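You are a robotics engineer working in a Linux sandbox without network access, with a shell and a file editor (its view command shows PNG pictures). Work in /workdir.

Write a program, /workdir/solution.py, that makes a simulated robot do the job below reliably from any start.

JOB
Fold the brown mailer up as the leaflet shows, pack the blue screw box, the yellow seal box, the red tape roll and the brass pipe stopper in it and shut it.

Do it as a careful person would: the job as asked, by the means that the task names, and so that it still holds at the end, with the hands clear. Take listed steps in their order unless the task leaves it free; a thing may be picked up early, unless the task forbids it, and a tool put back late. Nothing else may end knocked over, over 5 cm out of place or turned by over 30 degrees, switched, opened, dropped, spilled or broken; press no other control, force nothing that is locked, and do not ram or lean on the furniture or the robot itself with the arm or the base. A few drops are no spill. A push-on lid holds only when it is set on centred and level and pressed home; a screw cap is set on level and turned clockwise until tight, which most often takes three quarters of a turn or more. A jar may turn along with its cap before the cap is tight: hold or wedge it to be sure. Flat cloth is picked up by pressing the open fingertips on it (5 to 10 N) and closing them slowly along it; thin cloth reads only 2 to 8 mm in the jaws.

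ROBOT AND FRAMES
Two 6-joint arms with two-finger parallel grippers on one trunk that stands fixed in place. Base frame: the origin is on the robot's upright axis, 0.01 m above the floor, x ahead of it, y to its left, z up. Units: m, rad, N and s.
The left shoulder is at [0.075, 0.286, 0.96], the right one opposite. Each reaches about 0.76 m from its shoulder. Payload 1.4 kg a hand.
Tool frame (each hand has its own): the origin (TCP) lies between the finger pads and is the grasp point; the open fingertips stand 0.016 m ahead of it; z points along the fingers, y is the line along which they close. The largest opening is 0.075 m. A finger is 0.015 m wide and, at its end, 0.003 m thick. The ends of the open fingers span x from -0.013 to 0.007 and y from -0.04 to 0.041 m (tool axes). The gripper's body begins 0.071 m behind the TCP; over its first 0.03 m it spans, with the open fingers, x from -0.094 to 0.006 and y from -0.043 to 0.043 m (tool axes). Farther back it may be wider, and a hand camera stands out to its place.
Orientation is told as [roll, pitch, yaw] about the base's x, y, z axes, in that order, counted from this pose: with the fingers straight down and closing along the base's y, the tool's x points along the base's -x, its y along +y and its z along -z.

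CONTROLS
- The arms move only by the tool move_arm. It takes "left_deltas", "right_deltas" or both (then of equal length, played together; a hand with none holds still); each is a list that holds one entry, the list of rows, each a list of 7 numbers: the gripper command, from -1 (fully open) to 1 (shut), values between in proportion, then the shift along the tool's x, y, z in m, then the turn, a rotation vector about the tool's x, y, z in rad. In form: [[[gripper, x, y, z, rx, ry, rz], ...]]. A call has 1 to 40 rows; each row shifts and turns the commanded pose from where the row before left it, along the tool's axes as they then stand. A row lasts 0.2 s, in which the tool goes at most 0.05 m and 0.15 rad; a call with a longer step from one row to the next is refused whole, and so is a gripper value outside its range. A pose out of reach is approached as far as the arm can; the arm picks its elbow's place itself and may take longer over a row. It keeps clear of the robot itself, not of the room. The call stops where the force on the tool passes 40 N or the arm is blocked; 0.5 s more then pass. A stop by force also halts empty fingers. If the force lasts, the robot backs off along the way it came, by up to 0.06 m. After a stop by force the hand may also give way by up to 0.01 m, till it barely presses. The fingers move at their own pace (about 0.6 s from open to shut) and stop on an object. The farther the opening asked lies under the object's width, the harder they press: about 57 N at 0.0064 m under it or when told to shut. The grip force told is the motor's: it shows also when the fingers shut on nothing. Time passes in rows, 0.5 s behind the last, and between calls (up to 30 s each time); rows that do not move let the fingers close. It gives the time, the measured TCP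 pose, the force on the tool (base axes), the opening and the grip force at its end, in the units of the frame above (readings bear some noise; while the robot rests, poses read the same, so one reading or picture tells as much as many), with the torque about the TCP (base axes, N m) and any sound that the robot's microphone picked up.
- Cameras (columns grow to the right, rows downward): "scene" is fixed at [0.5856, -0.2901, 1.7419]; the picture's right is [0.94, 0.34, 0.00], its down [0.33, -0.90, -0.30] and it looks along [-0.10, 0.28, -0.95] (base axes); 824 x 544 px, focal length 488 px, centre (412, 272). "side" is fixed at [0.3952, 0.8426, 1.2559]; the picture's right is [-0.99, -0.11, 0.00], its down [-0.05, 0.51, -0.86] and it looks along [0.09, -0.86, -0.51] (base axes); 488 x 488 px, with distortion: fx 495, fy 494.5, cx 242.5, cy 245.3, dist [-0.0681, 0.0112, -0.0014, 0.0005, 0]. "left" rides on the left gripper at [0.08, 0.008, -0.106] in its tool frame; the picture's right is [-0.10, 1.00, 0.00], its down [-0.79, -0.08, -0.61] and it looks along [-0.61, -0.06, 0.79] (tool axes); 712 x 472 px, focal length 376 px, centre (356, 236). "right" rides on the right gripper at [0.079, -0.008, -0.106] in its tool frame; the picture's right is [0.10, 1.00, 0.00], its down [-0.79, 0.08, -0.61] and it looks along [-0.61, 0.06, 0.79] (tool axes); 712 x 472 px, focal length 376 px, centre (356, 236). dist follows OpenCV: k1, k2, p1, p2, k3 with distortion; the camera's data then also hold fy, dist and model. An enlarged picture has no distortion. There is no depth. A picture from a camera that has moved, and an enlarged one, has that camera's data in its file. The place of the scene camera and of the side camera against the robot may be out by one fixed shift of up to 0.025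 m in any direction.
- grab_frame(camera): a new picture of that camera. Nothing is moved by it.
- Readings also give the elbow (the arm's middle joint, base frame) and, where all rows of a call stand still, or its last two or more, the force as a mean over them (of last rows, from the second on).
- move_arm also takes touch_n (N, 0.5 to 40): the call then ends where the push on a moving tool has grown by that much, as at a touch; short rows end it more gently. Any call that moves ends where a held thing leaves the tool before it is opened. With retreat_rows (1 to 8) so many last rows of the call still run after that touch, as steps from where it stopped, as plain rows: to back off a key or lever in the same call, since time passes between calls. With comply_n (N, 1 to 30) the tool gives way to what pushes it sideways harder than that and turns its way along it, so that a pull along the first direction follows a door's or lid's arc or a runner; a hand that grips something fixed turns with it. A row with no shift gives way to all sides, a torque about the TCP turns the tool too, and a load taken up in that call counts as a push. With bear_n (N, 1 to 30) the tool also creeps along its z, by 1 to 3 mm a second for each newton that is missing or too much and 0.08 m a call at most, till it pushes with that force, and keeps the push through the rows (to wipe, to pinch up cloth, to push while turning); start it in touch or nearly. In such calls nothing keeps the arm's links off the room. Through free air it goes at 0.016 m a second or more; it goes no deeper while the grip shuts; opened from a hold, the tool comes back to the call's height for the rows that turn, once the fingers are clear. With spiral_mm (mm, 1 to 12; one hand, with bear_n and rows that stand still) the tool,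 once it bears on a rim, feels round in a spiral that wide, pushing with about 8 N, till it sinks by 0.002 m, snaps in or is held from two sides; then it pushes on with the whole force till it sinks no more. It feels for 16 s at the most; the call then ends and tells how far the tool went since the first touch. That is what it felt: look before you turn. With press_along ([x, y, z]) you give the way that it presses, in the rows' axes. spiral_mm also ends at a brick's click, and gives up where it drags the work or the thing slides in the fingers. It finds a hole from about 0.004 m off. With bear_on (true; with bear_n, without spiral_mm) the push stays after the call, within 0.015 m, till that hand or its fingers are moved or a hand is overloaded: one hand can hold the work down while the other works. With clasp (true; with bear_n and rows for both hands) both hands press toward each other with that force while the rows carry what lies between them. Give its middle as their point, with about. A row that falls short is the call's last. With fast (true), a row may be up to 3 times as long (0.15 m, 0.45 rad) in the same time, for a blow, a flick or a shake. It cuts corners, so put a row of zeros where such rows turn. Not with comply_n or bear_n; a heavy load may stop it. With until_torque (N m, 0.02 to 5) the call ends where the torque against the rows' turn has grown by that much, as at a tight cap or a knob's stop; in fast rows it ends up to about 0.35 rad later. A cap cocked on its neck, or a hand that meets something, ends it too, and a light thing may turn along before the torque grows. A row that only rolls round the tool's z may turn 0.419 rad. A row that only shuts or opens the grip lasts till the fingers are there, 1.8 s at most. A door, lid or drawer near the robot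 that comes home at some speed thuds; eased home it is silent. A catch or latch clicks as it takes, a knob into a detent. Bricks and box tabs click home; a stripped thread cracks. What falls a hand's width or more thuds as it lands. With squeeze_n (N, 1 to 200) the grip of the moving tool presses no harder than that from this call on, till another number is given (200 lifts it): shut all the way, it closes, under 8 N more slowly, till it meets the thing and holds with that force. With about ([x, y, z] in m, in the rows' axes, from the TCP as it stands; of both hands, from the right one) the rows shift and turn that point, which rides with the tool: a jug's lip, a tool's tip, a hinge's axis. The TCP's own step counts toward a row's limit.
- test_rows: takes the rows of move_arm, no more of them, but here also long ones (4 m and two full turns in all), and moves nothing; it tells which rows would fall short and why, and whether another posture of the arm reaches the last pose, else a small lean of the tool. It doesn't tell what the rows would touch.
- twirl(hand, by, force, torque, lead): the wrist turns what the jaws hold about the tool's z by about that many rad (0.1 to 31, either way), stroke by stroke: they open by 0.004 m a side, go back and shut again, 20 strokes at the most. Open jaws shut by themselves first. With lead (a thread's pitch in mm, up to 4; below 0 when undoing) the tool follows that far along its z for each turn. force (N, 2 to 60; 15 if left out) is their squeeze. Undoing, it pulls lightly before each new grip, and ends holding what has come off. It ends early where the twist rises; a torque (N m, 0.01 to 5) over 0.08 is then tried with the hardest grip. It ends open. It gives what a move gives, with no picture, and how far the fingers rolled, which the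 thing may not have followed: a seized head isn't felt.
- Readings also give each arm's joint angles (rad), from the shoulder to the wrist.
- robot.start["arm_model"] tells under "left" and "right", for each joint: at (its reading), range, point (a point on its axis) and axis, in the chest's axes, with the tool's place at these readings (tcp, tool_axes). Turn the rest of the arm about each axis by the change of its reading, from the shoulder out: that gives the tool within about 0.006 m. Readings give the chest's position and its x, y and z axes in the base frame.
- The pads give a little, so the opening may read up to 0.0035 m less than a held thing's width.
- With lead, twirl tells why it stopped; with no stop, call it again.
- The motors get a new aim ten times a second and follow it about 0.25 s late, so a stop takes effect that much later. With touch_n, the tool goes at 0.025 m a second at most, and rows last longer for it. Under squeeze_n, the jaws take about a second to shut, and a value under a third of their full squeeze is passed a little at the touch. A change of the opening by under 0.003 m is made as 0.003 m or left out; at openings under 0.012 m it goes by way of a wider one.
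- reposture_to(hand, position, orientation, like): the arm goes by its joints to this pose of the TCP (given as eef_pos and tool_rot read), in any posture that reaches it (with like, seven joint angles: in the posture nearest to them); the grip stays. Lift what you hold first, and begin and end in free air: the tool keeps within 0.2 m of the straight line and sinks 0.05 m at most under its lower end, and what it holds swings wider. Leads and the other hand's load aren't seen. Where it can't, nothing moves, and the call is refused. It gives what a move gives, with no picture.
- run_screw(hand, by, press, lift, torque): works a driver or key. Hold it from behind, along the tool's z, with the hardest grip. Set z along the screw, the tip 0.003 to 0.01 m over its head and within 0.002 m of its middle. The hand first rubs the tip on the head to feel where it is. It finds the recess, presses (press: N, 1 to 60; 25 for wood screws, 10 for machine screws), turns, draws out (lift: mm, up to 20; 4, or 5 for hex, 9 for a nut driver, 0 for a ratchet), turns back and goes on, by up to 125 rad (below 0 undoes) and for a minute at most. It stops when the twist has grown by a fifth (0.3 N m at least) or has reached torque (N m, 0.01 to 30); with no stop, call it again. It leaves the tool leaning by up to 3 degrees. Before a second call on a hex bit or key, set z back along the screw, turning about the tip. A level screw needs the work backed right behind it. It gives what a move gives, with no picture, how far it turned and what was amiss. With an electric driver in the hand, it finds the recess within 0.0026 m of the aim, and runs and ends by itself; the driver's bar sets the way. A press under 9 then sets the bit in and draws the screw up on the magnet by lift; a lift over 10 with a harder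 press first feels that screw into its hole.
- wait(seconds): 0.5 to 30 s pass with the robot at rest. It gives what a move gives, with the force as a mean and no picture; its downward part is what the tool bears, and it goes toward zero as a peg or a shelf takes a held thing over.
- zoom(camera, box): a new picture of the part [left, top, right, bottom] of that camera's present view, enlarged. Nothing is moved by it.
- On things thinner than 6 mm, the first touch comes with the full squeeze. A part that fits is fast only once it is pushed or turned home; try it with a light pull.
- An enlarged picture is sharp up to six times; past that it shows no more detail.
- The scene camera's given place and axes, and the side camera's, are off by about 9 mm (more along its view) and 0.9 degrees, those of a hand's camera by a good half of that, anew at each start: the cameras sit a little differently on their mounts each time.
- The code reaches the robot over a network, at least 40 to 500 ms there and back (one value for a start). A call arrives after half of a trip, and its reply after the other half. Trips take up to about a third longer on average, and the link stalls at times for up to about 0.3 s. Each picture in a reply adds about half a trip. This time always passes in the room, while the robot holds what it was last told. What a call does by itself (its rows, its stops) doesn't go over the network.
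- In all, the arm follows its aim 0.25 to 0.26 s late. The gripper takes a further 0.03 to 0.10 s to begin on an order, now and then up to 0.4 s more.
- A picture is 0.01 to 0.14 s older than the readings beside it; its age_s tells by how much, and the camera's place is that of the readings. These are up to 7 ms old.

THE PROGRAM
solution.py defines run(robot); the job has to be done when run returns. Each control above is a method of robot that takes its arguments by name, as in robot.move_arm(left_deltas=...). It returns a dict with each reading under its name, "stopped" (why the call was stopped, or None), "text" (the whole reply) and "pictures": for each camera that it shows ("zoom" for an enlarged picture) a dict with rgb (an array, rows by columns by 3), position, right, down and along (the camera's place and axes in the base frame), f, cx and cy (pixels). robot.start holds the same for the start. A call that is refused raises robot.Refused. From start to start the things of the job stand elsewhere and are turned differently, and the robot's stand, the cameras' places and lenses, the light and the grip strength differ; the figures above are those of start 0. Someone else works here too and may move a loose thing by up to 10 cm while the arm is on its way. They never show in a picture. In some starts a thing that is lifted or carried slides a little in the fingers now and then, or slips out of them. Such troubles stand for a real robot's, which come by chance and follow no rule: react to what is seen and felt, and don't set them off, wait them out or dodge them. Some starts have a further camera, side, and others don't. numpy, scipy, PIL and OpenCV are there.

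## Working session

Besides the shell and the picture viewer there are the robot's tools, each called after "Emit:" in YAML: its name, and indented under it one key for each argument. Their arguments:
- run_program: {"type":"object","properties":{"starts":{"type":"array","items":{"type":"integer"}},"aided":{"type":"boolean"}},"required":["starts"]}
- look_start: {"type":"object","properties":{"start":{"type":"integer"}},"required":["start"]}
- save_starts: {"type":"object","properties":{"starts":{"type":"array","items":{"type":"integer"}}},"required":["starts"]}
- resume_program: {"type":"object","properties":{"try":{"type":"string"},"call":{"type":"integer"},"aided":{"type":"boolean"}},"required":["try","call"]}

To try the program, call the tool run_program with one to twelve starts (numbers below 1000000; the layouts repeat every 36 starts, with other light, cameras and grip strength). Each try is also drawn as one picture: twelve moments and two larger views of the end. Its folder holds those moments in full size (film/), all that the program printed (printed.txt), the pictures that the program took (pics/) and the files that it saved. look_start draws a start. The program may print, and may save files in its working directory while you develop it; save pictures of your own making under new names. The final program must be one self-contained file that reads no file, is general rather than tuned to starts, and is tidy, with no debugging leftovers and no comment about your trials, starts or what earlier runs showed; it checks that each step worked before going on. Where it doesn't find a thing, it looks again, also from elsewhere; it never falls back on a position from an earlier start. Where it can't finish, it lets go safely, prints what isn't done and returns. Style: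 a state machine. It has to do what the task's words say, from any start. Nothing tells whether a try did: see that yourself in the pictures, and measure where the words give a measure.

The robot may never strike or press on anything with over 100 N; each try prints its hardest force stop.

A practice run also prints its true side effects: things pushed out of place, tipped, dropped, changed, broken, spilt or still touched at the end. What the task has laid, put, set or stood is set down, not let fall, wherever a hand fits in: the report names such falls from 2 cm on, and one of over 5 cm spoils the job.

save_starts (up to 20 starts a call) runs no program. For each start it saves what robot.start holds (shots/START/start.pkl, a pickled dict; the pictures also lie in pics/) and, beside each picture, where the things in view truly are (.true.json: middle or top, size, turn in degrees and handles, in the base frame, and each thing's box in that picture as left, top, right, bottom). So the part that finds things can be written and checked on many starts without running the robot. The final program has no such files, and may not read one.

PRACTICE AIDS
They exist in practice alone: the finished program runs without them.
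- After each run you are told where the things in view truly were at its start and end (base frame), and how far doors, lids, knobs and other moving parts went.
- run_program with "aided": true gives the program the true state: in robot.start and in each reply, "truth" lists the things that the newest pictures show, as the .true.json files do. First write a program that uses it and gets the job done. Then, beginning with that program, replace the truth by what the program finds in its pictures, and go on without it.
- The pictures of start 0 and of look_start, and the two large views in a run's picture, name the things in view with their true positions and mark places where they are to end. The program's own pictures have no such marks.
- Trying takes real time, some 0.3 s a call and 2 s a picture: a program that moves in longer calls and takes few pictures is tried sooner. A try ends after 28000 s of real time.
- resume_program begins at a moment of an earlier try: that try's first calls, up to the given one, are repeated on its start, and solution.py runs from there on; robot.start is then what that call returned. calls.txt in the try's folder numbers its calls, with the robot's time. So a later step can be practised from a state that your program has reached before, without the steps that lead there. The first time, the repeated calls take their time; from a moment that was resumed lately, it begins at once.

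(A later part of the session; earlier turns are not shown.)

View /workdir/pics/m.png

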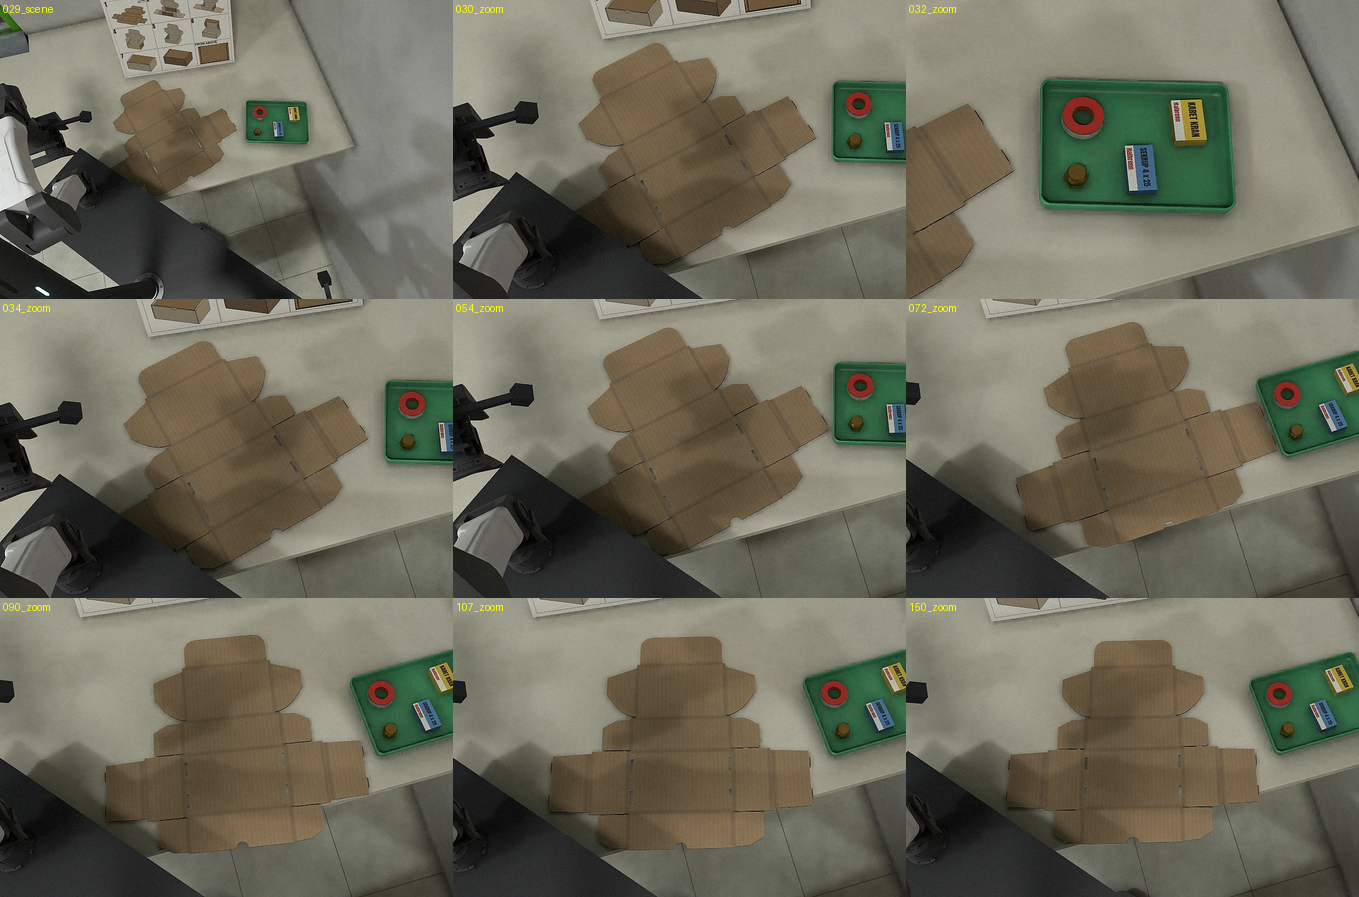

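```bash
cd /workdir && cat src/60_hands.py
```

```text
# ---------------------------------------------------------------- choosing hands and places

FACE = CARD / 2 + .1    # of the card above its middle
HOVER = 60
OVERHANG = 50           # how far a corner of the base may stand out beyond what is known to be table
TIGHT, EASY = .06, .13  # of a hand's ease
DRAGGED = np.array([(195, 0, 0), (130, 0, 0), (55, 0, 0), (55, -90, 0), (40, 90, 0), (60, 175, 0)])     # spots on the blank
GAUGING = [(-40, 0, 130, 0, -10, 0), (0, 0, 70, 60, -10, 0), (0, 0, 60, -60, -10, 0), (0, 0, 70, 0, -35, 0),
           (-30, 0, 70, 0, -10, 35), (-30, 0, 70, 0, -10, -35), (-100, 60, 60, 0, 0, 0), (-100, -60, 60, 0, 0, 0)]


@dataclass
class Jaws:
    """A hand that works across a crease: it closes in the x-z plane of a frame on the mailer."""
    cell: Cell
    side: str
    local: np.ndarray
    flip: int       # the camera is on this side along the crease
    pitch: float    # the fingers point this far along the crease
    trim: np.ndarray = field(default_factory=lambda: np.zeros(3))
    ease: float = 0
    partners: list = ()     # the other hand's bearings for what it does meanwhile

    @property
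    def frame(self):
        return self.cell.place @ self.local @ shift(*self.trim)

    @property
    def arm(self):
        return self.cell.arms[self.side]

    def __call__(self, tilt, width, finger, x, z, force=(0, 0), grip=None, y=0):
        """The step with the tip of the inner (-1) or outer (1) finger, or their middle (0), at x and z.

        With no tilt the fingers point along -z; a positive tilt turns them toward x.
        """
        down = np.array([sin(tilt), 0, -cos(tilt)])
        pose = axes(np.array([x, y, z]) - 5 * abs(sin(self.pitch)) * down,
                    self.flip * (Y * cos(self.pitch) - down * sin(self.pitch)),
                    down * cos(self.pitch) + Y * sin(self.pitch))
        at = self.arm.tip + Y * self.flip * finger * width / 2
        return Step(self.frame @ pose @ shift(*-at), width if grip is None else grip,
                    self.frame[:3, :3] @ [force[0], 0, force[1]], at)

    def on_flap(self, angle, radius, push=0, grip=0, y=0):
        """The step with the fingers on both faces of the flap, this far from its crease."""
        return self(angle - 90, CARD, 0, radius * cos(angle), radius * sin(angle), (0, -push), grip, y)

    def sweeping(self, name, angle, share=1., out=0, grip=None, radius=38, lean=0):
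        """The step with one fingertip pushing the flap's back and the other one closing in behind its parent."""
        push = share * moment(name, angle, self.cell.angles.get(name, 0)) / radius
        force = push * np.array([-np.interp(angle, (120, 160), (1, 0)) * sin(angle), max(0, cos(angle))])
        z = radius * sin(angle) + FACE - 4 * max(0, cos(angle)) + 3 * force[1]      # the parent gives way
        return self(-90 - lean, max(6, z + np.interp(angle, (80, 100, 120), (20, 10, 1.5))) / cos(lean), -1,
                    radius * cos(angle) + FACE + out, z, force, grip).folding({name: max(0, angle)})

    def palming(self, width, point, push, tilt=0):
        """The step with the edge of the palm pressing down, and a little inward, on a point."""
        step = self(tilt, width, 0, 0, 0, (-push / 5, -push))
        return replace(step.moved(shift(*apply(self.frame, point) - apply(step.pose, PALM))), at=PALM)

    def palm(self):
        return apply(inv(self.frame) @ self.arm.pose(), PALM)

    def move(self, steps, **options):
        self.cell.move({self.side: steps}, **options)

    def tip(self, finger=0):
        return apply(inv(self.frame) @ self.arm.pose(), self.arm.tip + Y * self.flip * finger * self.arm.width / 2)

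    def lag(self, step):
        """The shift by which the fingertips have stayed behind a step."""
        return shift(*apply(step.pose, TIP) - apply(self.arm.pose(), TIP))

    def tilt(self):
        x, _, z = (inv(self.frame) @ self.arm.pose())[:3, 1] * self.flip
        return np.arctan2(z, x) / DEG

    def force(self):
        return -self.arm.force @ self.frame[:3, :3]

    def expect(self, thickness=CARD, slack=4):
        """Makes sure that the fingers hold something of this thickness."""
        if not max(.9, thickness - slack) < self.arm.width < thickness + slack:
            raise Setback(f'the {self.side} hand does not hold what it should')

    def land(self, tilt, width, finger, x, z=FACE, y=0):
        """Sets the fingertips down on the work and corrects its height by what they find."""
        self.move([self(tilt, width, finger, x, z + 6, y=y)])
        for _ in range(5):
            goal = self(tilt, width, finger, x, z - 1, (0, -7), y=y)
            self.move([self(tilt, width, finger, x, z, y=y), goal], pace=4)
            above = self.tip()[2] - apply(inv(self.frame) @ goal.pose, self.arm.tip)[2]
            self.trim[2] += np.clip(above - 1, -6, 6)
            if self.force()[2] < -5:
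                return
        raise Setback('the fingertips find nothing to stand on')


def first_leg(start, goal, gap):
    """Where a thing is first drawn to on a way to its goal that leaves it a gap, or None if there is no such way."""
    need = min(0, gap(start)) - 8
    for x, y in ((0, 0), (-30, 0), (0, 30), (0, -30), (-45, 35)):
        middle = shift(x, y) @ between(start, goal, .5)
        if all(gap(between(middle, end, part)) >= need for part, end in product((0, .25, .5, .75), (start, goal))):
            return middle if x or y else goal
    return None


def free_places(start, wish, gap, count, spacing=.25, turns=(0,), fits=lambda place: True):
    """So many places about the wished one, the nearest first, to which a thing can be drawn with its gap above 0."""
    offsets = np.array(list(product(range(-260, 201, 10), range(-320, 321, 16), turns)))
    need, given = min(0, gap(start)) - 1, [np.full(3, np.inf)]
    for x, y, yaw in offsets[np.argsort(norm(offsets * (1, 1, 4)), kind='stable')]:
        place, away = shift(x, y) @ wish @ turn(2, yaw * DEG), np.array([x, y, 4 * yaw])
        if (norm(given - away).min() > 9 + spacing * norm(away) and fits(place) and gap(place) >= need
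                and first_leg(start, place, gap) is not None):
            given.append(away)
            yield place
            if len(given) > count:
                return


def grips(name):
    """Where along its crease a flap can be taken: the front wall has a notch in its middle."""
    return [crease(name, along=along) for along in ((-30, 30, -55, 55) if name == 'front wall' else (0,))]


class Hands(Cell):
    """Chooses the hands for a piece of work, and brings the mailer to where they reach it."""

    station = None      # x, y and heading about which the present work is best reached

    def options(self, frames, steps, sides=SIDES, pitches=range(-40, 41, 10), flips=(1, -1), beside=None, first=BLADES):
        """The hands and their bearings, the most comfortable first; repeated setbacks shuffle the easy ones."""
        def awkward(jaws):
            if jaws.ease <= EASY:
                return 1 - jaws.ease
            return (abs(jaws.pitch - np.mean(pitches)) / 600 - min(jaws.ease, .2) - jaws.ease / 100
                    + chance.uniform(0, .1) * (self.tries > 1))
        rated, chance = [], np.random.default_rng(self.tries)
        for side, local, flip, pitch in product(sides, frames, flips, pitches):
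            jaws = Jaws(self, side, local, flip, pitch)
            jaws.ease = self.ease(side, steps(jaws), beside, first)
            rated.append(jaws)
        return sorted(rated, key=awkward)

    def within_reach(self, plan):
        """The hand that plan chooses; before that, the mailer is moved if the hand would be cramped."""
        jaws = plan()
        for _ in range(0 if self.covered() else 2):
            if jaws.ease >= TIGHT or not self.bring(lambda: plan().ease, max(0, jaws.ease) + .02, jaws.ease < 0):
                break
            jaws = plan()
        if jaws.ease < 0:
            raise Setback('the hands do not reach the work')
        return jaws

    def choose(self, frames, steps, partner=None, **choices):
        """The best hand for these steps; partner gives, for a hand and its steps, the other one's bearings beside it."""
        def plan():
            options = self.options(frames, steps, **choices)
            options = [jaws for rank, jaws in enumerate(options)
                       if sum(better.side == jaws.side for better in options[:rank]) < 3]
            for jaws in options:
                if partner and jaws.ease >= 0:
                    jaws.partners = partner(jaws, steps(jaws))
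                    jaws.ease = min(hand.ease for hand in [jaws, *jaws.partners])
                if jaws.ease > EASY:
                    return jaws
            return max(options, key=lambda jaws: jaws.ease)
        jaws = self.within_reach(plan)
        self.park(other(jaws.side))
        return jaws

    def pressing(self, jaws):
        return [jaws(0, 60, 0, 0, 85), jaws(0, 60, 0, 0, FACE, (0, -22))]

    def presser(self, worker, steps):
        """The best bearing of a hand to press the blank to the table while the other one makes its steps."""
        far = -np.sign(apply(inv(self.place), steps[-1].pose[:3, 3])[0])
        spots = [level(far * x, 5, 0, yaw) for x, yaw in product((45, 90, 125), range(0, 180, 45))]
        return self.options(spots, self.pressing, [other(worker.side)], range(-40, 41, 20),
                            beside=self.sweep(worker.side, steps))[:1]

    def press(self, jaws):
        self.travel(jaws.side, self.pressing(jaws)[0])
        jaws.land(0, 60, 0, 0)
        jaws.move(self.pressing(jaws)[1:])

    def take(self, jaws, steps, thickness=CARD, squeeze=200):
        """Goes to the first of the steps, makes the others, and sees that the fingers then hold a wall."""
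        self.travel(jaws.side, steps[0])
        jaws.move(steps[1:], squeeze=squeeze)
        jaws.expect(thickness)

    def withdraw(self, side, squeeze=200):
        """Eases a hand that presses on something, and lifts it off with what it carries."""
        arm = self.arms[side]
        pose = arm.pose()
        inward = unit((arm.shoulder - pose[:3, 3]) * [1, 1, 0])
        ways = [[Step(shift(*way * far) @ pose, 0 if arm.load else arm.width) for far in (2, 40, 80)]
                for way in (Z, -pose[:3, 2], Z + .4 * inward, Z + .4 * X)]
        self.move({side: max(ways, key=lambda steps: min(.05, self.ease(side, steps[1:], self.sweep(other(side)))))},
                  pace=20, squeeze=squeeze)

    def release(self, side, width):
        """Eases a hand that holds something, opens it and lifts it off."""
        arm = self.arms[side]
        self.move({side: [Step(arm.pose(), opening) for opening in [arm.opening] * 3 + [width] * 2]})
        self.withdraw(side)

    def along(self, step, name, angles):
        """The step moved along with a panel as the folds go on to these angles."""
        angles = {**step.angles, **angles}
        before, after = (self.place @ panel_frames({**self.angles, **folds})[NAMES.index(name)]
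                         for folds in (step.angles, angles))
        return step.moved(after @ inv(before)).folding(angles)

    def blank_by_scene(self):
        """Where the scene camera shows the flat blank, or None."""
        self.park(*SIDES)
        last, self.place = self.place, find_mailer(self.view('scene'), self.place, {}, 300, range(-180, 180, 5))
        fit = self.match(self.overhead(apply(self.place, (0, 60, 0)), 280), doubt=(30, 30, 30, 1, 1, 10))
        self.place = last
        return fit.place if fit.share > .6 and fit.matched.sum() > 100 else None

    def blank_by_hand(self):
        for view in self.overviews():
            fit = fit_mailer(view, find_mailer(view, self.place, {}, 300, range(-180, 180, 5)), {},
                             (30, 30, 30, 4, 4, 10), (), (30, 20, 14, 8, 4, 3, 3))
            if fit.share > .75 and fit.matched.sum() > 150:
                return fit.place
        raise Setback('the blank is not to be seen')

    def survey(self, count):
        """Finds the flat blank, and calibrates the arms and the cameras on so many pictures of it by each hand."""
        def taken(side):
            return sum(shot[0] == side for shot in self.shots)
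        self.shots, seen = [], self.blank_by_scene()
        rough = self.blank_by_hand() if seen is None else seen
        self.place = level(*rough[:3, 3], heading(rough))
        for side, arm in self.arms.items():
            for x, y, z, yaw, pitch, roll in GAUGING:
                away = (self.place[:3, 3] - arm.shoulder) * [1, 1, 0]
                step = Step(level(*self.place[:3, 3], heading(axes(X, away, Z)))
                            @ turn(1, pitch * DEG, (x + np.clip(norm(away), 320, 455) - norm(away), y, z))
                            @ turn(0, roll * DEG) @ turn(2, yaw * DEG) @ turn(1, np.pi), OPEN)
                steps = [step.moved(shift(far, arm.sign * far / 2, far / 4)) for far in range(0, 161, 20)]    # off the trunk
                steps = [step for step in steps if self.ease(side, [step]) > .1]
                if steps and taken(side) < count:
                    self.gauge(side, steps[0])
            self.park(side)
        self.height = self.place[2, 3]
        self.p('survey', [taken(side) for side in SIDES], fm(to_vector(self.place)[[0,1,2,5]],0), *[fm(np.std([to_vector(inv(a.tool(a.true_angles(s[1])))@self.place@s[2]@inv(a.mount)) for s in self.shots if s[0]==a.side]+[np.zeros(6)],0)[:3],1)+' |' for a in self.arms.values()])
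        if min(map(taken, SIDES)) < count / 2:
            raise Setback('the hands saw too little of the blank')
        if seen is not None:
            again = self.blank_by_scene()
            if again is None or norm(to_vector(inv(seen) @ again)[[0, 1, 5]]) > 4:
                raise Setback('the blank was moved')
            self.scene_error, self.scene_calibrated = self.place @ inv(seen) @ self.scene_error, True

    def map_table(self):
        """Finds the tray and the leaflet; the table is known to be there between them and the blank."""
        self.search(TRAY)
        points = [apply(self.place, EDGE_POINT), *(thing.outline() for thing in self.things.values())]
        leaflet = find_leaflet(self.view('scene'), self.place)
        if not len(leaflet) or norm(np.ptp(leaflet, axis=0)) < 400:
            leaflet = np.concatenate([leaflet, *(find_drawings(view, self.place) for view in self.overviews())])
        if len(leaflet):
            self.leaflet, self.lean = fence(leaflet), unit(leaflet.mean(0) - self.place[:3, 3]) / 2
            points.append(leaflet)
        self.table = fence(np.concatenate(points))

    def feel_tips(self, side):
        """Learns by touching the base how far the fingertips stand out."""
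        jaws = self.choose([level(0, 0, 0, yaw) for yaw in (0, 90)], lambda jaws: [jaws(0, 30, 0, 0, z) for z in (0, 60)],
                           sides=[side], pitches=range(-30, 31, 15))
        self.travel(side, jaws(0, 30, 0, 0, 40))
        jaws.land(0, 30, 0, 0)
        jaws.arm.tip, jaws.trim = jaws.arm.tip + jaws.trim, np.zeros(3)
        jaws.move([jaws(0, 30, 0, 0, z) for z in (5, HOVER)], pace=20)

    def rims(self):
        """Points all over the mailer as it is folded now, in its own frame."""
        return carried(panel_frames(self.angles)[EDGE_PANEL[::4]], EDGE_POINT[::4])

    def covered(self):
        """Tells whether the lid has come down too far for a hand to take the front wall."""
        return self.angles.get('lid', 0) > 12

    def bring(self, rate=lambda: 1, least=0, keen=True):
        """Moves the mailer to the free place nearest to its station that rates well; tells whether there is one."""
        def gap(place):
            points = apply(place, rims)
            return min(self.clutter(points).min() - margin, box_distance(points - 20 * Z, *TRUNK[0]).min() - 15,
                       OVERHANG - outside(self.table, points[EDGE_PANEL[::4] == 0]).max())

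        def rated(place):
            """The mailer will end up a little beside its goal, and that has to do as well."""
            rating = np.inf
            for x, y in ((0, 0), (6, 6), (-6, -6), (6, -6), (-6, 6)):
                self.place = shift(x, y) @ place
                rating = min(rating, rate() + TIGHT * bool(x)) if rating > best[0] else rating
            return rating, place
        rims, start, best = self.rims(), self.place, (least, None)
        wish = level(*self.station[:2], self.height, self.station[2])
        for spacing, count, margin in ((.2, 80, 17), (.06, 500, 5))[:1 + keen]:
            for place in free_places(start, wish, gap, count, spacing, range(-42, 43, 6)):
                best = max(best, rated(place), key=lambda pair: pair[0])
                if best[0] > EASY:
                    break
            if best[0] >= TIGHT:
                break
        self.place, goal = start, best[1]
        self.p('bring', fm(to_vector(start)[[0,1,5]],0), '->', goal is not None and fm(to_vector(goal)[[0,1,5]],0), fm(best[0],2))
        for _ in range(5):
            if goal is None or norm(to_vector(inv(goal) @ self.place)[[0, 1, 5]] / (9, 9, 3)) < 1:
                break
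            leg = first_leg(self.place, goal, gap)
            (self.tow if self.angles.get('front wall', 0) > 70 else self.slide)(goal if leg is None else leg)
            self.locate()
        return goal is not None

    def haul(self, paths, squeeze=200):
        """Takes hands through their steps, and on by as much as friction has held the soft arms back."""
        def onward(side, step):
            return [step.moved(shift(*lags[side], (self.arms[side].force + step.force)[2] / STIFFNESS))]
        ends = {side: apply(path[-1].pose, TIP) for side, path in paths.items()}
        for _ in range(3):
            self.move(paths, pace=10, squeeze=squeeze)
            lags = {side: (end - apply(self.arms[side].pose(), TIP))[:2] for side, end in ends.items()}
            paths = {side: onward(side, path[-1]) for side, path in paths.items()}
            self.p(' lag', *[fm([*l,self.arms[s].force[2]],0)+' |' for s,l in lags.items()])
            if max(map(norm, lags.values())) < 3 or min(self.ease(*path) for path in paths.items()) < .01:
                break

    def slide(self, goal):
        """Drags the blank over the table with a fingertip of each hand, as far toward the goal as they reach."""
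        def dragging(jaws):
            first = jaws(0, 10, 0, 0, FACE)
            places = [between(self.place, goal, part) for part in np.linspace(0, 1, 5)]
            track = [apply(place, jaws.local[:3, 3]) for place in places]
            return [first.back(70, 10)] + [
                replace(first.moved(shift(*point - track[0])), force=5 * unit(point - last) - 14 * Z, place=place)
                for last, point, place in zip(track[:1] + track, track, places)]
        frames = panel_frames(self.angles)
        spots = [spot for spot in np.r_[DRAGGED, DRAGGED * [-1, 1, 1]]
                 if frames[panel_at(spot)][2, 2] > .999 and outside(self.table, apply(goal, spot)) < OVERHANG / 2]
        for share in (1, .6, .6, .6):
            goal = between(self.place, goal, share)
            able = [[jaws for spot in spots
                     for jaws in self.options([axes(spot, cross(apply(inv(self.place), arm.shoulder) - spot, Z), Z)],
                                              dragging, [side], range(-45, 16, 15), [1])[:1] if jaws.ease > TIGHT]
                    for side, arm in self.arms.items()]
            pairs = [(min(norm(left.local[:2, 3] - right.local[:2, 3]) / 1000, left.ease,
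                          self.ease('right', dragging(right), self.sweep('left', dragging(left)))), left, right)
                     for left, right in product(*able)]
            ease, *hands = max(pairs, key=lambda pair: pair[0], default=[0])
            if ease > .1:
                break
        else:
            raise Setback('the hands cannot drag the blank')
        self.p('slide', share, fm(ease,2), *[(jaws.local[:2, 3], jaws.pitch) for jaws in hands])
        self.park('right')
        for jaws in hands:
            self.travel(jaws.side, dragging(jaws)[0])
            jaws.land(0, 10, 0, 0)
        self.haul({jaws.side: dragging(jaws)[1:] for jaws in hands})
        self.place = goal
        for side in SIDES:
            self.withdraw(side)

    def towing(self, frames, start, goal, grip, mailer):
        """The best hand, and its steps, to draw a thing from start to goal by a wall: angle, height and opening."""
        def steps(jaws):
            over, beside, held = (jaws.on_flap(angle, radius + more, 0, width)
                                  for more, width in ((55, opening), (0, opening), (0, 0)))
            return [replace(step.moved(place @ inv(start)), place=place if mailer else None) for step, place in
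                    zip([over, beside, *[held] * 6, beside, over], [start, start, *places, goal, goal])]
        angle, radius, opening = grip
        places = [between(start, goal, part) for part in np.linspace(0, 1, 6)]
        jaws = self.options(frames, steps)[0]
        return jaws, steps(jaws)

    def draw(self, jaws, path, squeeze=200):
        self.park(other(jaws.side))
        self.take(jaws, path[:2] + path[2:3] * 4, squeeze=squeeze)
        self.haul({jaws.side: path[3:-2]}, squeeze)
        jaws.move([Step(jaws.arm.pose(), path[-1].width)] * 2 + path[-1:], squeeze=squeeze)

    def tow(self, goal):
        """Draws the mailer by its standing front wall, as far toward the goal as one hand reaches."""
        for share in (1, .6, .6):
            goal = between(self.place, goal, share)
            jaws, path = self.towing(grips('front wall'), self.place, goal, (self.angles['front wall'], 40, 44), True)
            if jaws.ease > .02:
                self.p('tow', share, jaws.side, jaws.pitch, fm(jaws.ease,2))
                self.draw(jaws, path)
                self.place = goal
                return
        raise Setback('no hand can draw the mailer')
```

```bash
cd /workdir && cat src/35_things.py; python3 ed.py box_distance; cat rp.py
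```

```text
# ---------------------------------------------------------------- loose things

def rounded(size, radius):
    """Points round a rectangle with rounded corners, and the outward direction at each."""
    angles = (np.arange(0, 360, 90)[:, None] + np.linspace(.01, 89.99, 7)).ravel()
    outward = np.c_[cos(angles), sin(angles), 0 * angles]
    return np.sign(outward) * (np.array(size) / 2 - radius) + radius * outward, outward


@dataclass
class Kind:
    hues: tuple
    size: tuple
    rounding: float = 0
    grips: range = range(0, 360, 90)        # the directions in which the fingers hold it best
    squeeze: float = 15     # that it bears well
    spare: float = 1.3      # by this much at most it is wider in the jaws than its size
    label: float = 0        # width of the white strip on its top
    head: float = 0         # height of a six-sided head under a thinner shank
    banded: bool = False    # its sides have another colour, or mirror one
    hollow: bool = False

    def skin(self):
        """The corners of its coloured faces about its middle, and where each one's face looks."""
        ring, outward = rounded(self.size, self.rounding)
        up = np.tile(Z, (len(ring), 1))
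        flats = np.max([outward @ (cos(angle), sin(angle), 0) for angle in range(0, 360, 60)], 0)
        top, foot = (.8 * ring, ring / flats[:, None]) if self.head else (ring, ring)
        top, foot = top + up * self.size[2] / 2, foot - up * self.size[2] / 2
        faces = [(np.maximum(top, (-np.inf, self.label - self.size[1] / 2, 0)), up), (foot, -up)]
        faces += [(foot + up * self.head, up)] * bool(self.head) + [(top, outward), (foot, outward)] * (not self.banded)
        return np.concatenate(faces, 1)


TRAY = 'green tray'
KINDS = {'blue screw box': Kind((152, 205), (56, 32, 16), label=10),
         'yellow seal box': Kind((8, 45), (52, 36, 16), label=11.5),
         'red tape roll': Kind((-55, -6), (47, 47, 16), 23.5, grips=range(0, 360, 20), banded=True),
         'brass pipe stopper': Kind((6, 47), (25, 25, 20), 12.5, grips=range(30, 360, 60), squeeze=40, spare=4,
                                    head=7.5, banded=True),
         TRAY: Kind((90, 150), (159, 219, 22), 12, hollow=True)}
GOODS = [name for name in KINDS if name != TRAY]


@dataclass
class Lying:
    """A loose thing as it lies: a level frame under its middle, and its size along that frame."""
    frame: np.ndarray
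    size: np.ndarray
    rounding: float
    hollow: bool = False
    score: float = 1        # how well its outline fits the picture in which it was found

    def moved(self, by):
        return replace(self, frame=by @ self.frame)

    def outline(self):
        ring = apply(self.frame, rounded(self.size, self.rounding)[0])
        return np.linspace(ring, np.roll(ring, 1, 0), 6, endpoint=False).reshape(-1, 3)

    def beside(self, points):
        """How far the points lie from it as seen from above."""
        half = self.size[:2] / 2 - self.rounding
        return box_distance(apply(inv(self.frame), points)[..., :2], -half, half) - self.rounding

    def distance(self, points):
        aside = abs(self.beside(points) + 2) - 2 if self.hollow else self.beside(points)
        return box_distance(np.stack([aside, points[..., 2] - self.frame[2, 3] - self.size[2]], -1), -np.inf, 0)
# 10
def box_distance(points, low, high):
    d = np.maximum(np.asarray(low) - points, points - np.asarray(high))
    return norm(np.maximum(d, 0)) + np.minimum(d.max(-1), 0)

"""c,v=rp(run,call): the cell just before a picture call of a run, and that view; c.tr = truth"""
import sys; sys.path.insert(0,'/workdir')
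from devx import *
import glob
from model import sheet
def pics(run):
    d=rundir(run); calls=[int(l.split()[0]) for l in open(d+'/calls.txt') if l.split()[-1] in('zoom','grab_frame')]
    fs=sorted(glob.glob(d+'/pics/*.png'),key=lambda f:int(os.path.basename(f).split('_')[0]))
    return dict(zip(calls[::-1],fs[::-1]))
def cell(run,call):
    d=rundir(run); R=type('R',(),dict(Refused=KeyError))(); R.start=pickle.load(open(d+'/start.pkl','rb'))
    c=DevCell(R); c.__dict__.update(pickle.loads(pickle.load(open(d+'/st.pkl','rb'))[call])); c.log=sys.stdout; c.n=call; c.truth={}; c.npic=0; c.dry=True
    c.save=c.shot=lambda *a:None
    return c
def rp(run,call):
    c=cell(run,call-1); f=pics(run)[call]; kind=f.split('_')[-1][:-4]
    p=json.load(open(f[:-4]+'.json')); p['rgb']=cv2.imread(f)[...,::-1].copy()
    c.robot.zoom=c.robot.grab_frame=lambda **k:dict(pictures={kind:p},text='')
    return c,(c.view('scene',[0]*4) if kind=='zoom' else c.view(kind))
```

```bash
cd /workdir; cat fr; cat rs; cat plan36.py | head -80
```

```text
#!/bin/sh
cat > /workdir/solution.py <<F
import sys; sys.path.insert(0,'/workdir')
from devx import *
def run(robot):
    c=make(robot); ${2:-pass}
    go(c,'find_blank',${1:-3})
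F
cd /workdir; python3 build.py
#!/bin/sh
# rs RUN CALL STATE [maxfails] [last] [extra code]
cat > /workdir/solution.py <<F
import sys; sys.path.insert(0,'/workdir')
from devx import *
def run(robot):
    c=make(robot,'$1',$2); ${6:-pass}
    go(c,'$3',${4:-1},'$5')
F
cd /workdir; python3 build.py
"""offline feasibility of the whole job: plan36.py "starts" [first state] [last state] [v]"""
import sys; sys.path.insert(0,'/workdir')
from dry import *
import t_room,io,traceback
from multiprocessing import Pool
ROOMS=pickle.load(open('/workdir/rooms.pkl','rb'))
def one(n):
    t=time.time(); c=t_room.cell(n,DevCell); c.setup(); f=Fake(); f.start=c.robot.start; c.robot=f; c.dry=True
    T=t_room.truth(n); tray,c.leaflet,pts=ROOMS[n]; c.things={TRAY:tray}; c.lean=unit(pts.mean(0)-c.place[:3,3])/2; c.table=fence(np.r_[apply(c.place,EDGE_POINT),tray.outline(),pts])
    for k in GOODS: c.things[k]=Lying(level(*np.array(T[k]['centre'][:2])*1000,c.height+2.6,T[k]['yaw']),np.array(KINDS[k].size,float),KINDS[k].rounding)
    r=np.random.default_rng(n+int(os.environ.get('SEED',0)))
    for a in c.arms.values(): a.offset=(r.normal(0,1,6).clip(-2.4,2.4)*[.2,.2,.2,2.5,1.2,2.2]+[0,-.8,.2,0,.5,0])*DEG; a.drift=(a.tool(HOME)-a.tool(HOME+a.sag(HOME)))[:3,3]
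    first=sys.argv[2] if len(sys.argv)>2 else 'centre_blank'; last=sys.argv[3] if len(sys.argv)>3 else ''
    if first!='centre_blank':
        try: c.__dict__.update(pickle.load(open(f'/tmp/dry/{n}_{first}.pkl','rb')))
        except FileNotFoundError: return f'{n}: no state'
    c.scene_calibrated=True; f.attach(c); c.log=io.StringIO(); c.survey=lambda k:None; state=getattr(c,first); res='ok'
    try:
        while state:
            pickle.dump({k:v for k,v in c.__dict__.items() if k not in('robot','log','survey')},open(f'/tmp/dry/{n}_{state.__name__}.pkl','wb'))
            if state.__name__==last: break
            c.p('==',state.__name__); state=state()
    except Setback as e: res=f'FAIL {state.__name__}/{[x.name for x in traceback.extract_tb(e.__traceback__)][2:]}: {e}'
    L=c.log.getvalue(); open(f'/tmp/dry/{n}.log','w').write(L)
    if 'v' in sys.argv: print(L)
    out=[]
    for l in L.split('\n'):
        w=l.split()
        if l.startswith('=='): st=''.join(x[0] for x in w[1].split('_'))
        if l.startswith('bring') and w[1:4]!=w[5:8]: out.append(st+':'+','.join(w[5:8]))
        if l.startswith('tray'): out.append('T'+','.join(w[4:7])[:-3])
    return f'{n}: {res} {time.time()-t:.0f}s '+' '.join(out)
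if __name__=='__main__':
    with Pool(2) as p:
        for r in p.imap(one,eval(sys.argv[1])): print(r,flush=True)
```

```bash
cd /workdir && cmp solution.py final_v19.py && diff -r src src_v19 && echo same; cat dry.py | head -90; cat /tmp/dry/28.log | head -20; ./sl 152_start1028 centre_blank 30 200
```

```text
same
"""offline run of solution.py with a perfect arm and no vision"""
import sys,os; sys.path.insert(0,'/workdir'); os.makedirs('/tmp/dry',exist_ok=True); os.chdir('/tmp/dry')
from devx import *
def rec(c,v,free=None):
    for n in free or (): c.angles.setdefault(n,28)
    return True
class Fake:
    dry=True
    class Refused(Exception): pass
    def attach(s,c):
        s.c=c; s.T={h:a.order.copy() for h,a in c.arms.items()}; s.w={h:a.width for h,a in c.arms.items()}; s.t=0
        c.log=sys.stdout; c.verbose='v' in sys.argv
        Jaws.land=lambda j,t,w,f,x,z=FACE,y=0:j.move([j(t,w,f,x,z,y=y)]); Jaws.expect=lambda *a,**k:None; DevCell.save=lambda s:None; DevCell.see=lambda *a,**k:None
        DevCell.recognise=rec; full.find_patches=lambda *a:[]; DevCell.shot=DevCell.check_tray=lambda *a:None; DevCell.views=lambda c,*a:c.park(*SIDES) or iter([None]); DevCell.view=lambda *a:None; DevCell.search=lambda c,n:c.park(*SIDES) or True; full.find_thing=lambda v,k,f:next(t for n,t in c.things.items() if KINDS[n] is k); DevCell.find_lid=lambda c:90
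        def mv(c,paths,**k):
            DevMixin.move(c,paths,**k)
            for h,p in paths.items(): c.arms[h].read=c.arms[h].tool(c.arms[h].aim([replace(p[-1],force=np.zeros(3))])[1][0])
        DevCell.move=mv
    def wait(s,**k): return s.move_arm()
    def move_arm(s,**k):
        r=dict(text='',stopped=None); s.c.heard+='click click'
        for h in SIDES:
            for row in k.get(h+'_deltas',[[]])[0]:
                assert norm(np.array(row[1:4]))<=.05 and norm(np.array(row[4:]))<=.15,row
                s.T[h]=s.T[h]@from_vector(np.array(row[1:])/np.repeat([.001,DEG],3)); s.w[h]=max(2.3,(1-row[0])*37.5)
            r.update({h+'_eef_pos':s.T[h][:3,3]/1000,h+'_tool_rot':Rotation.from_matrix(s.T[h][:3,:3]*[-1,1,-1]).as_euler('xyz'),h+'_ft_force':[0,0,6.],h+'_wrist_torque':[0,0,0.],h+'_width':s.w[h]/1000,h+'_grasp_force':0})
        return r
import time
if __name__=='__main__': import solution; t=time.time(); f=Fake(); solution.run(f); print('dry ok',f.c.n,round(time.time()-t))
== centre_blank
bring 338 215 -26 -> 325 110 -56 1.00
slide 1 0.25 (array([-60., 175.]), -15) (array([195.,   0.]), -45)
 lag -1 -0 6 | -1 -1 6 |
slide 1 0.21 (array([-60., 175.]), -15) (array([195.,   0.]), -15)
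 lag -1 0 6 | -1 -1 6 |
== calibrate_arms
choose left 1 0 0 0 0 ease 0.57
choose right 1 0 0 0 0 ease 0.23
== lift_edges
choose left 1 30 -165 0 0 ease 0.17
choose right -1 10 165 0 0 ease 0.34
choose left 1 -10 -90 80 0 ease 0.10
choose left -1 0 90 80 0 ease 0.22
choose left -1 0 55 -56 0 ease 0.22
== stand_flaps
choose left 1 -7 -90 80 0 ease 0.14
bring 325 110 -56 -> 315 174 -32 0.15
slide 1 0.23 (array([-60., 175.]), -15) (array([130.,   0.]), -15)
 lag -1 -0 6 | -1 -1 6 |
== 23 centre_blank
V2 c24 0.97/518 d 0 -0 -0 -0 | 
bring 325 130 -52 -> 365 94 -50 1.00
slide 1 0.31 (array([-60., 175.]), -15) (array([195.,   0.]), -15)
 c26 land in -4.2 1.0 8.7 out 5.2 8.7 a0.0 w9.4 F 0 1 0
 c27 land in -3.3 4.2 0.5 out 6.1 0.5 a0.1 w9.4 F 0 -0 5
 c29 land in -4.9 0.3 9.8 out 5.2 9.7 a-0.2 w10.1 F 0 0 0
 c30 land in -4.4 5.3 -2.0 out 5.7 -2.0 a0.0 w10.1 F 0 1 5
V3 c38 0.99/540 d -7 1 0 -1 | 
== 38 calibrate_arms
V4 c40 0.99/540 d -0 -0 -0 -0 | 
survey [7, 8] 360 100 762 -51 0.6 0.5 0.6 | 0.7 1.0 0.8 |
V5 c76 0.99/540 d 1 -2 1 0 | 
choose left -1 0 0 0 0 ease 0.62
 c78 land in -12.9 0.4 9.8 out 17.1 9.8 a-0.1 w30.0 F 0 0 1
 c79 land in -12.5 2.3 0.9 out 17.5 1.1 a0.4 w30.0 F 1 1 8
 c80 feel_tips in -12.9 0.7 59.8 out 17.1 60.0 a0.2 w30.0 F 1 0 -1
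choose right 1 0 0 0 0 ease 0.27
 c83 land in -15.1 1.2 11.9 out 15.3 11.7 a-0.2 w30.4 F -1 1 0
 c84 land in -18.7 -1.4 -0.1 out 11.7 -0.6 a-0.8 w30.4 F -3 -0 7
 c85 feel_tips in -15.7 -1.0 60.4 out 14.7 60.3 a-0.2 w30.4 F -1 0 -0
== 87 lift_edges
V6 c88 0.99/540 d 0 -0 0 -0 | 
choose left 1 20 -165 0 0 ease 0.20
V7 c90 0.91/124 d -2 -0 -1 -0 | 
 c91 land in -9.2 -0.4 9.5 out 65.6 5.8 a-2.8 w74.9 F -1 -0 0
 c92 land in -8.8 -1.2 4.2 out 65.6 1.4 a-2.2 w74.5 F -3 -3 16
 c93 lift in -8.7 -0.6 2.3 out 65.8 0.2 a-1.6 w74.5 F -2 0 27
 c94 lift in -6.7 -0.1 1.3 out 62.6 -0.1 a-1.1 w69.4 F 2 1 23
 c95 lift in -5.2 1.2 3.8 out 42.8 44.9 a40.6 w63.2 F 2 1 24
```

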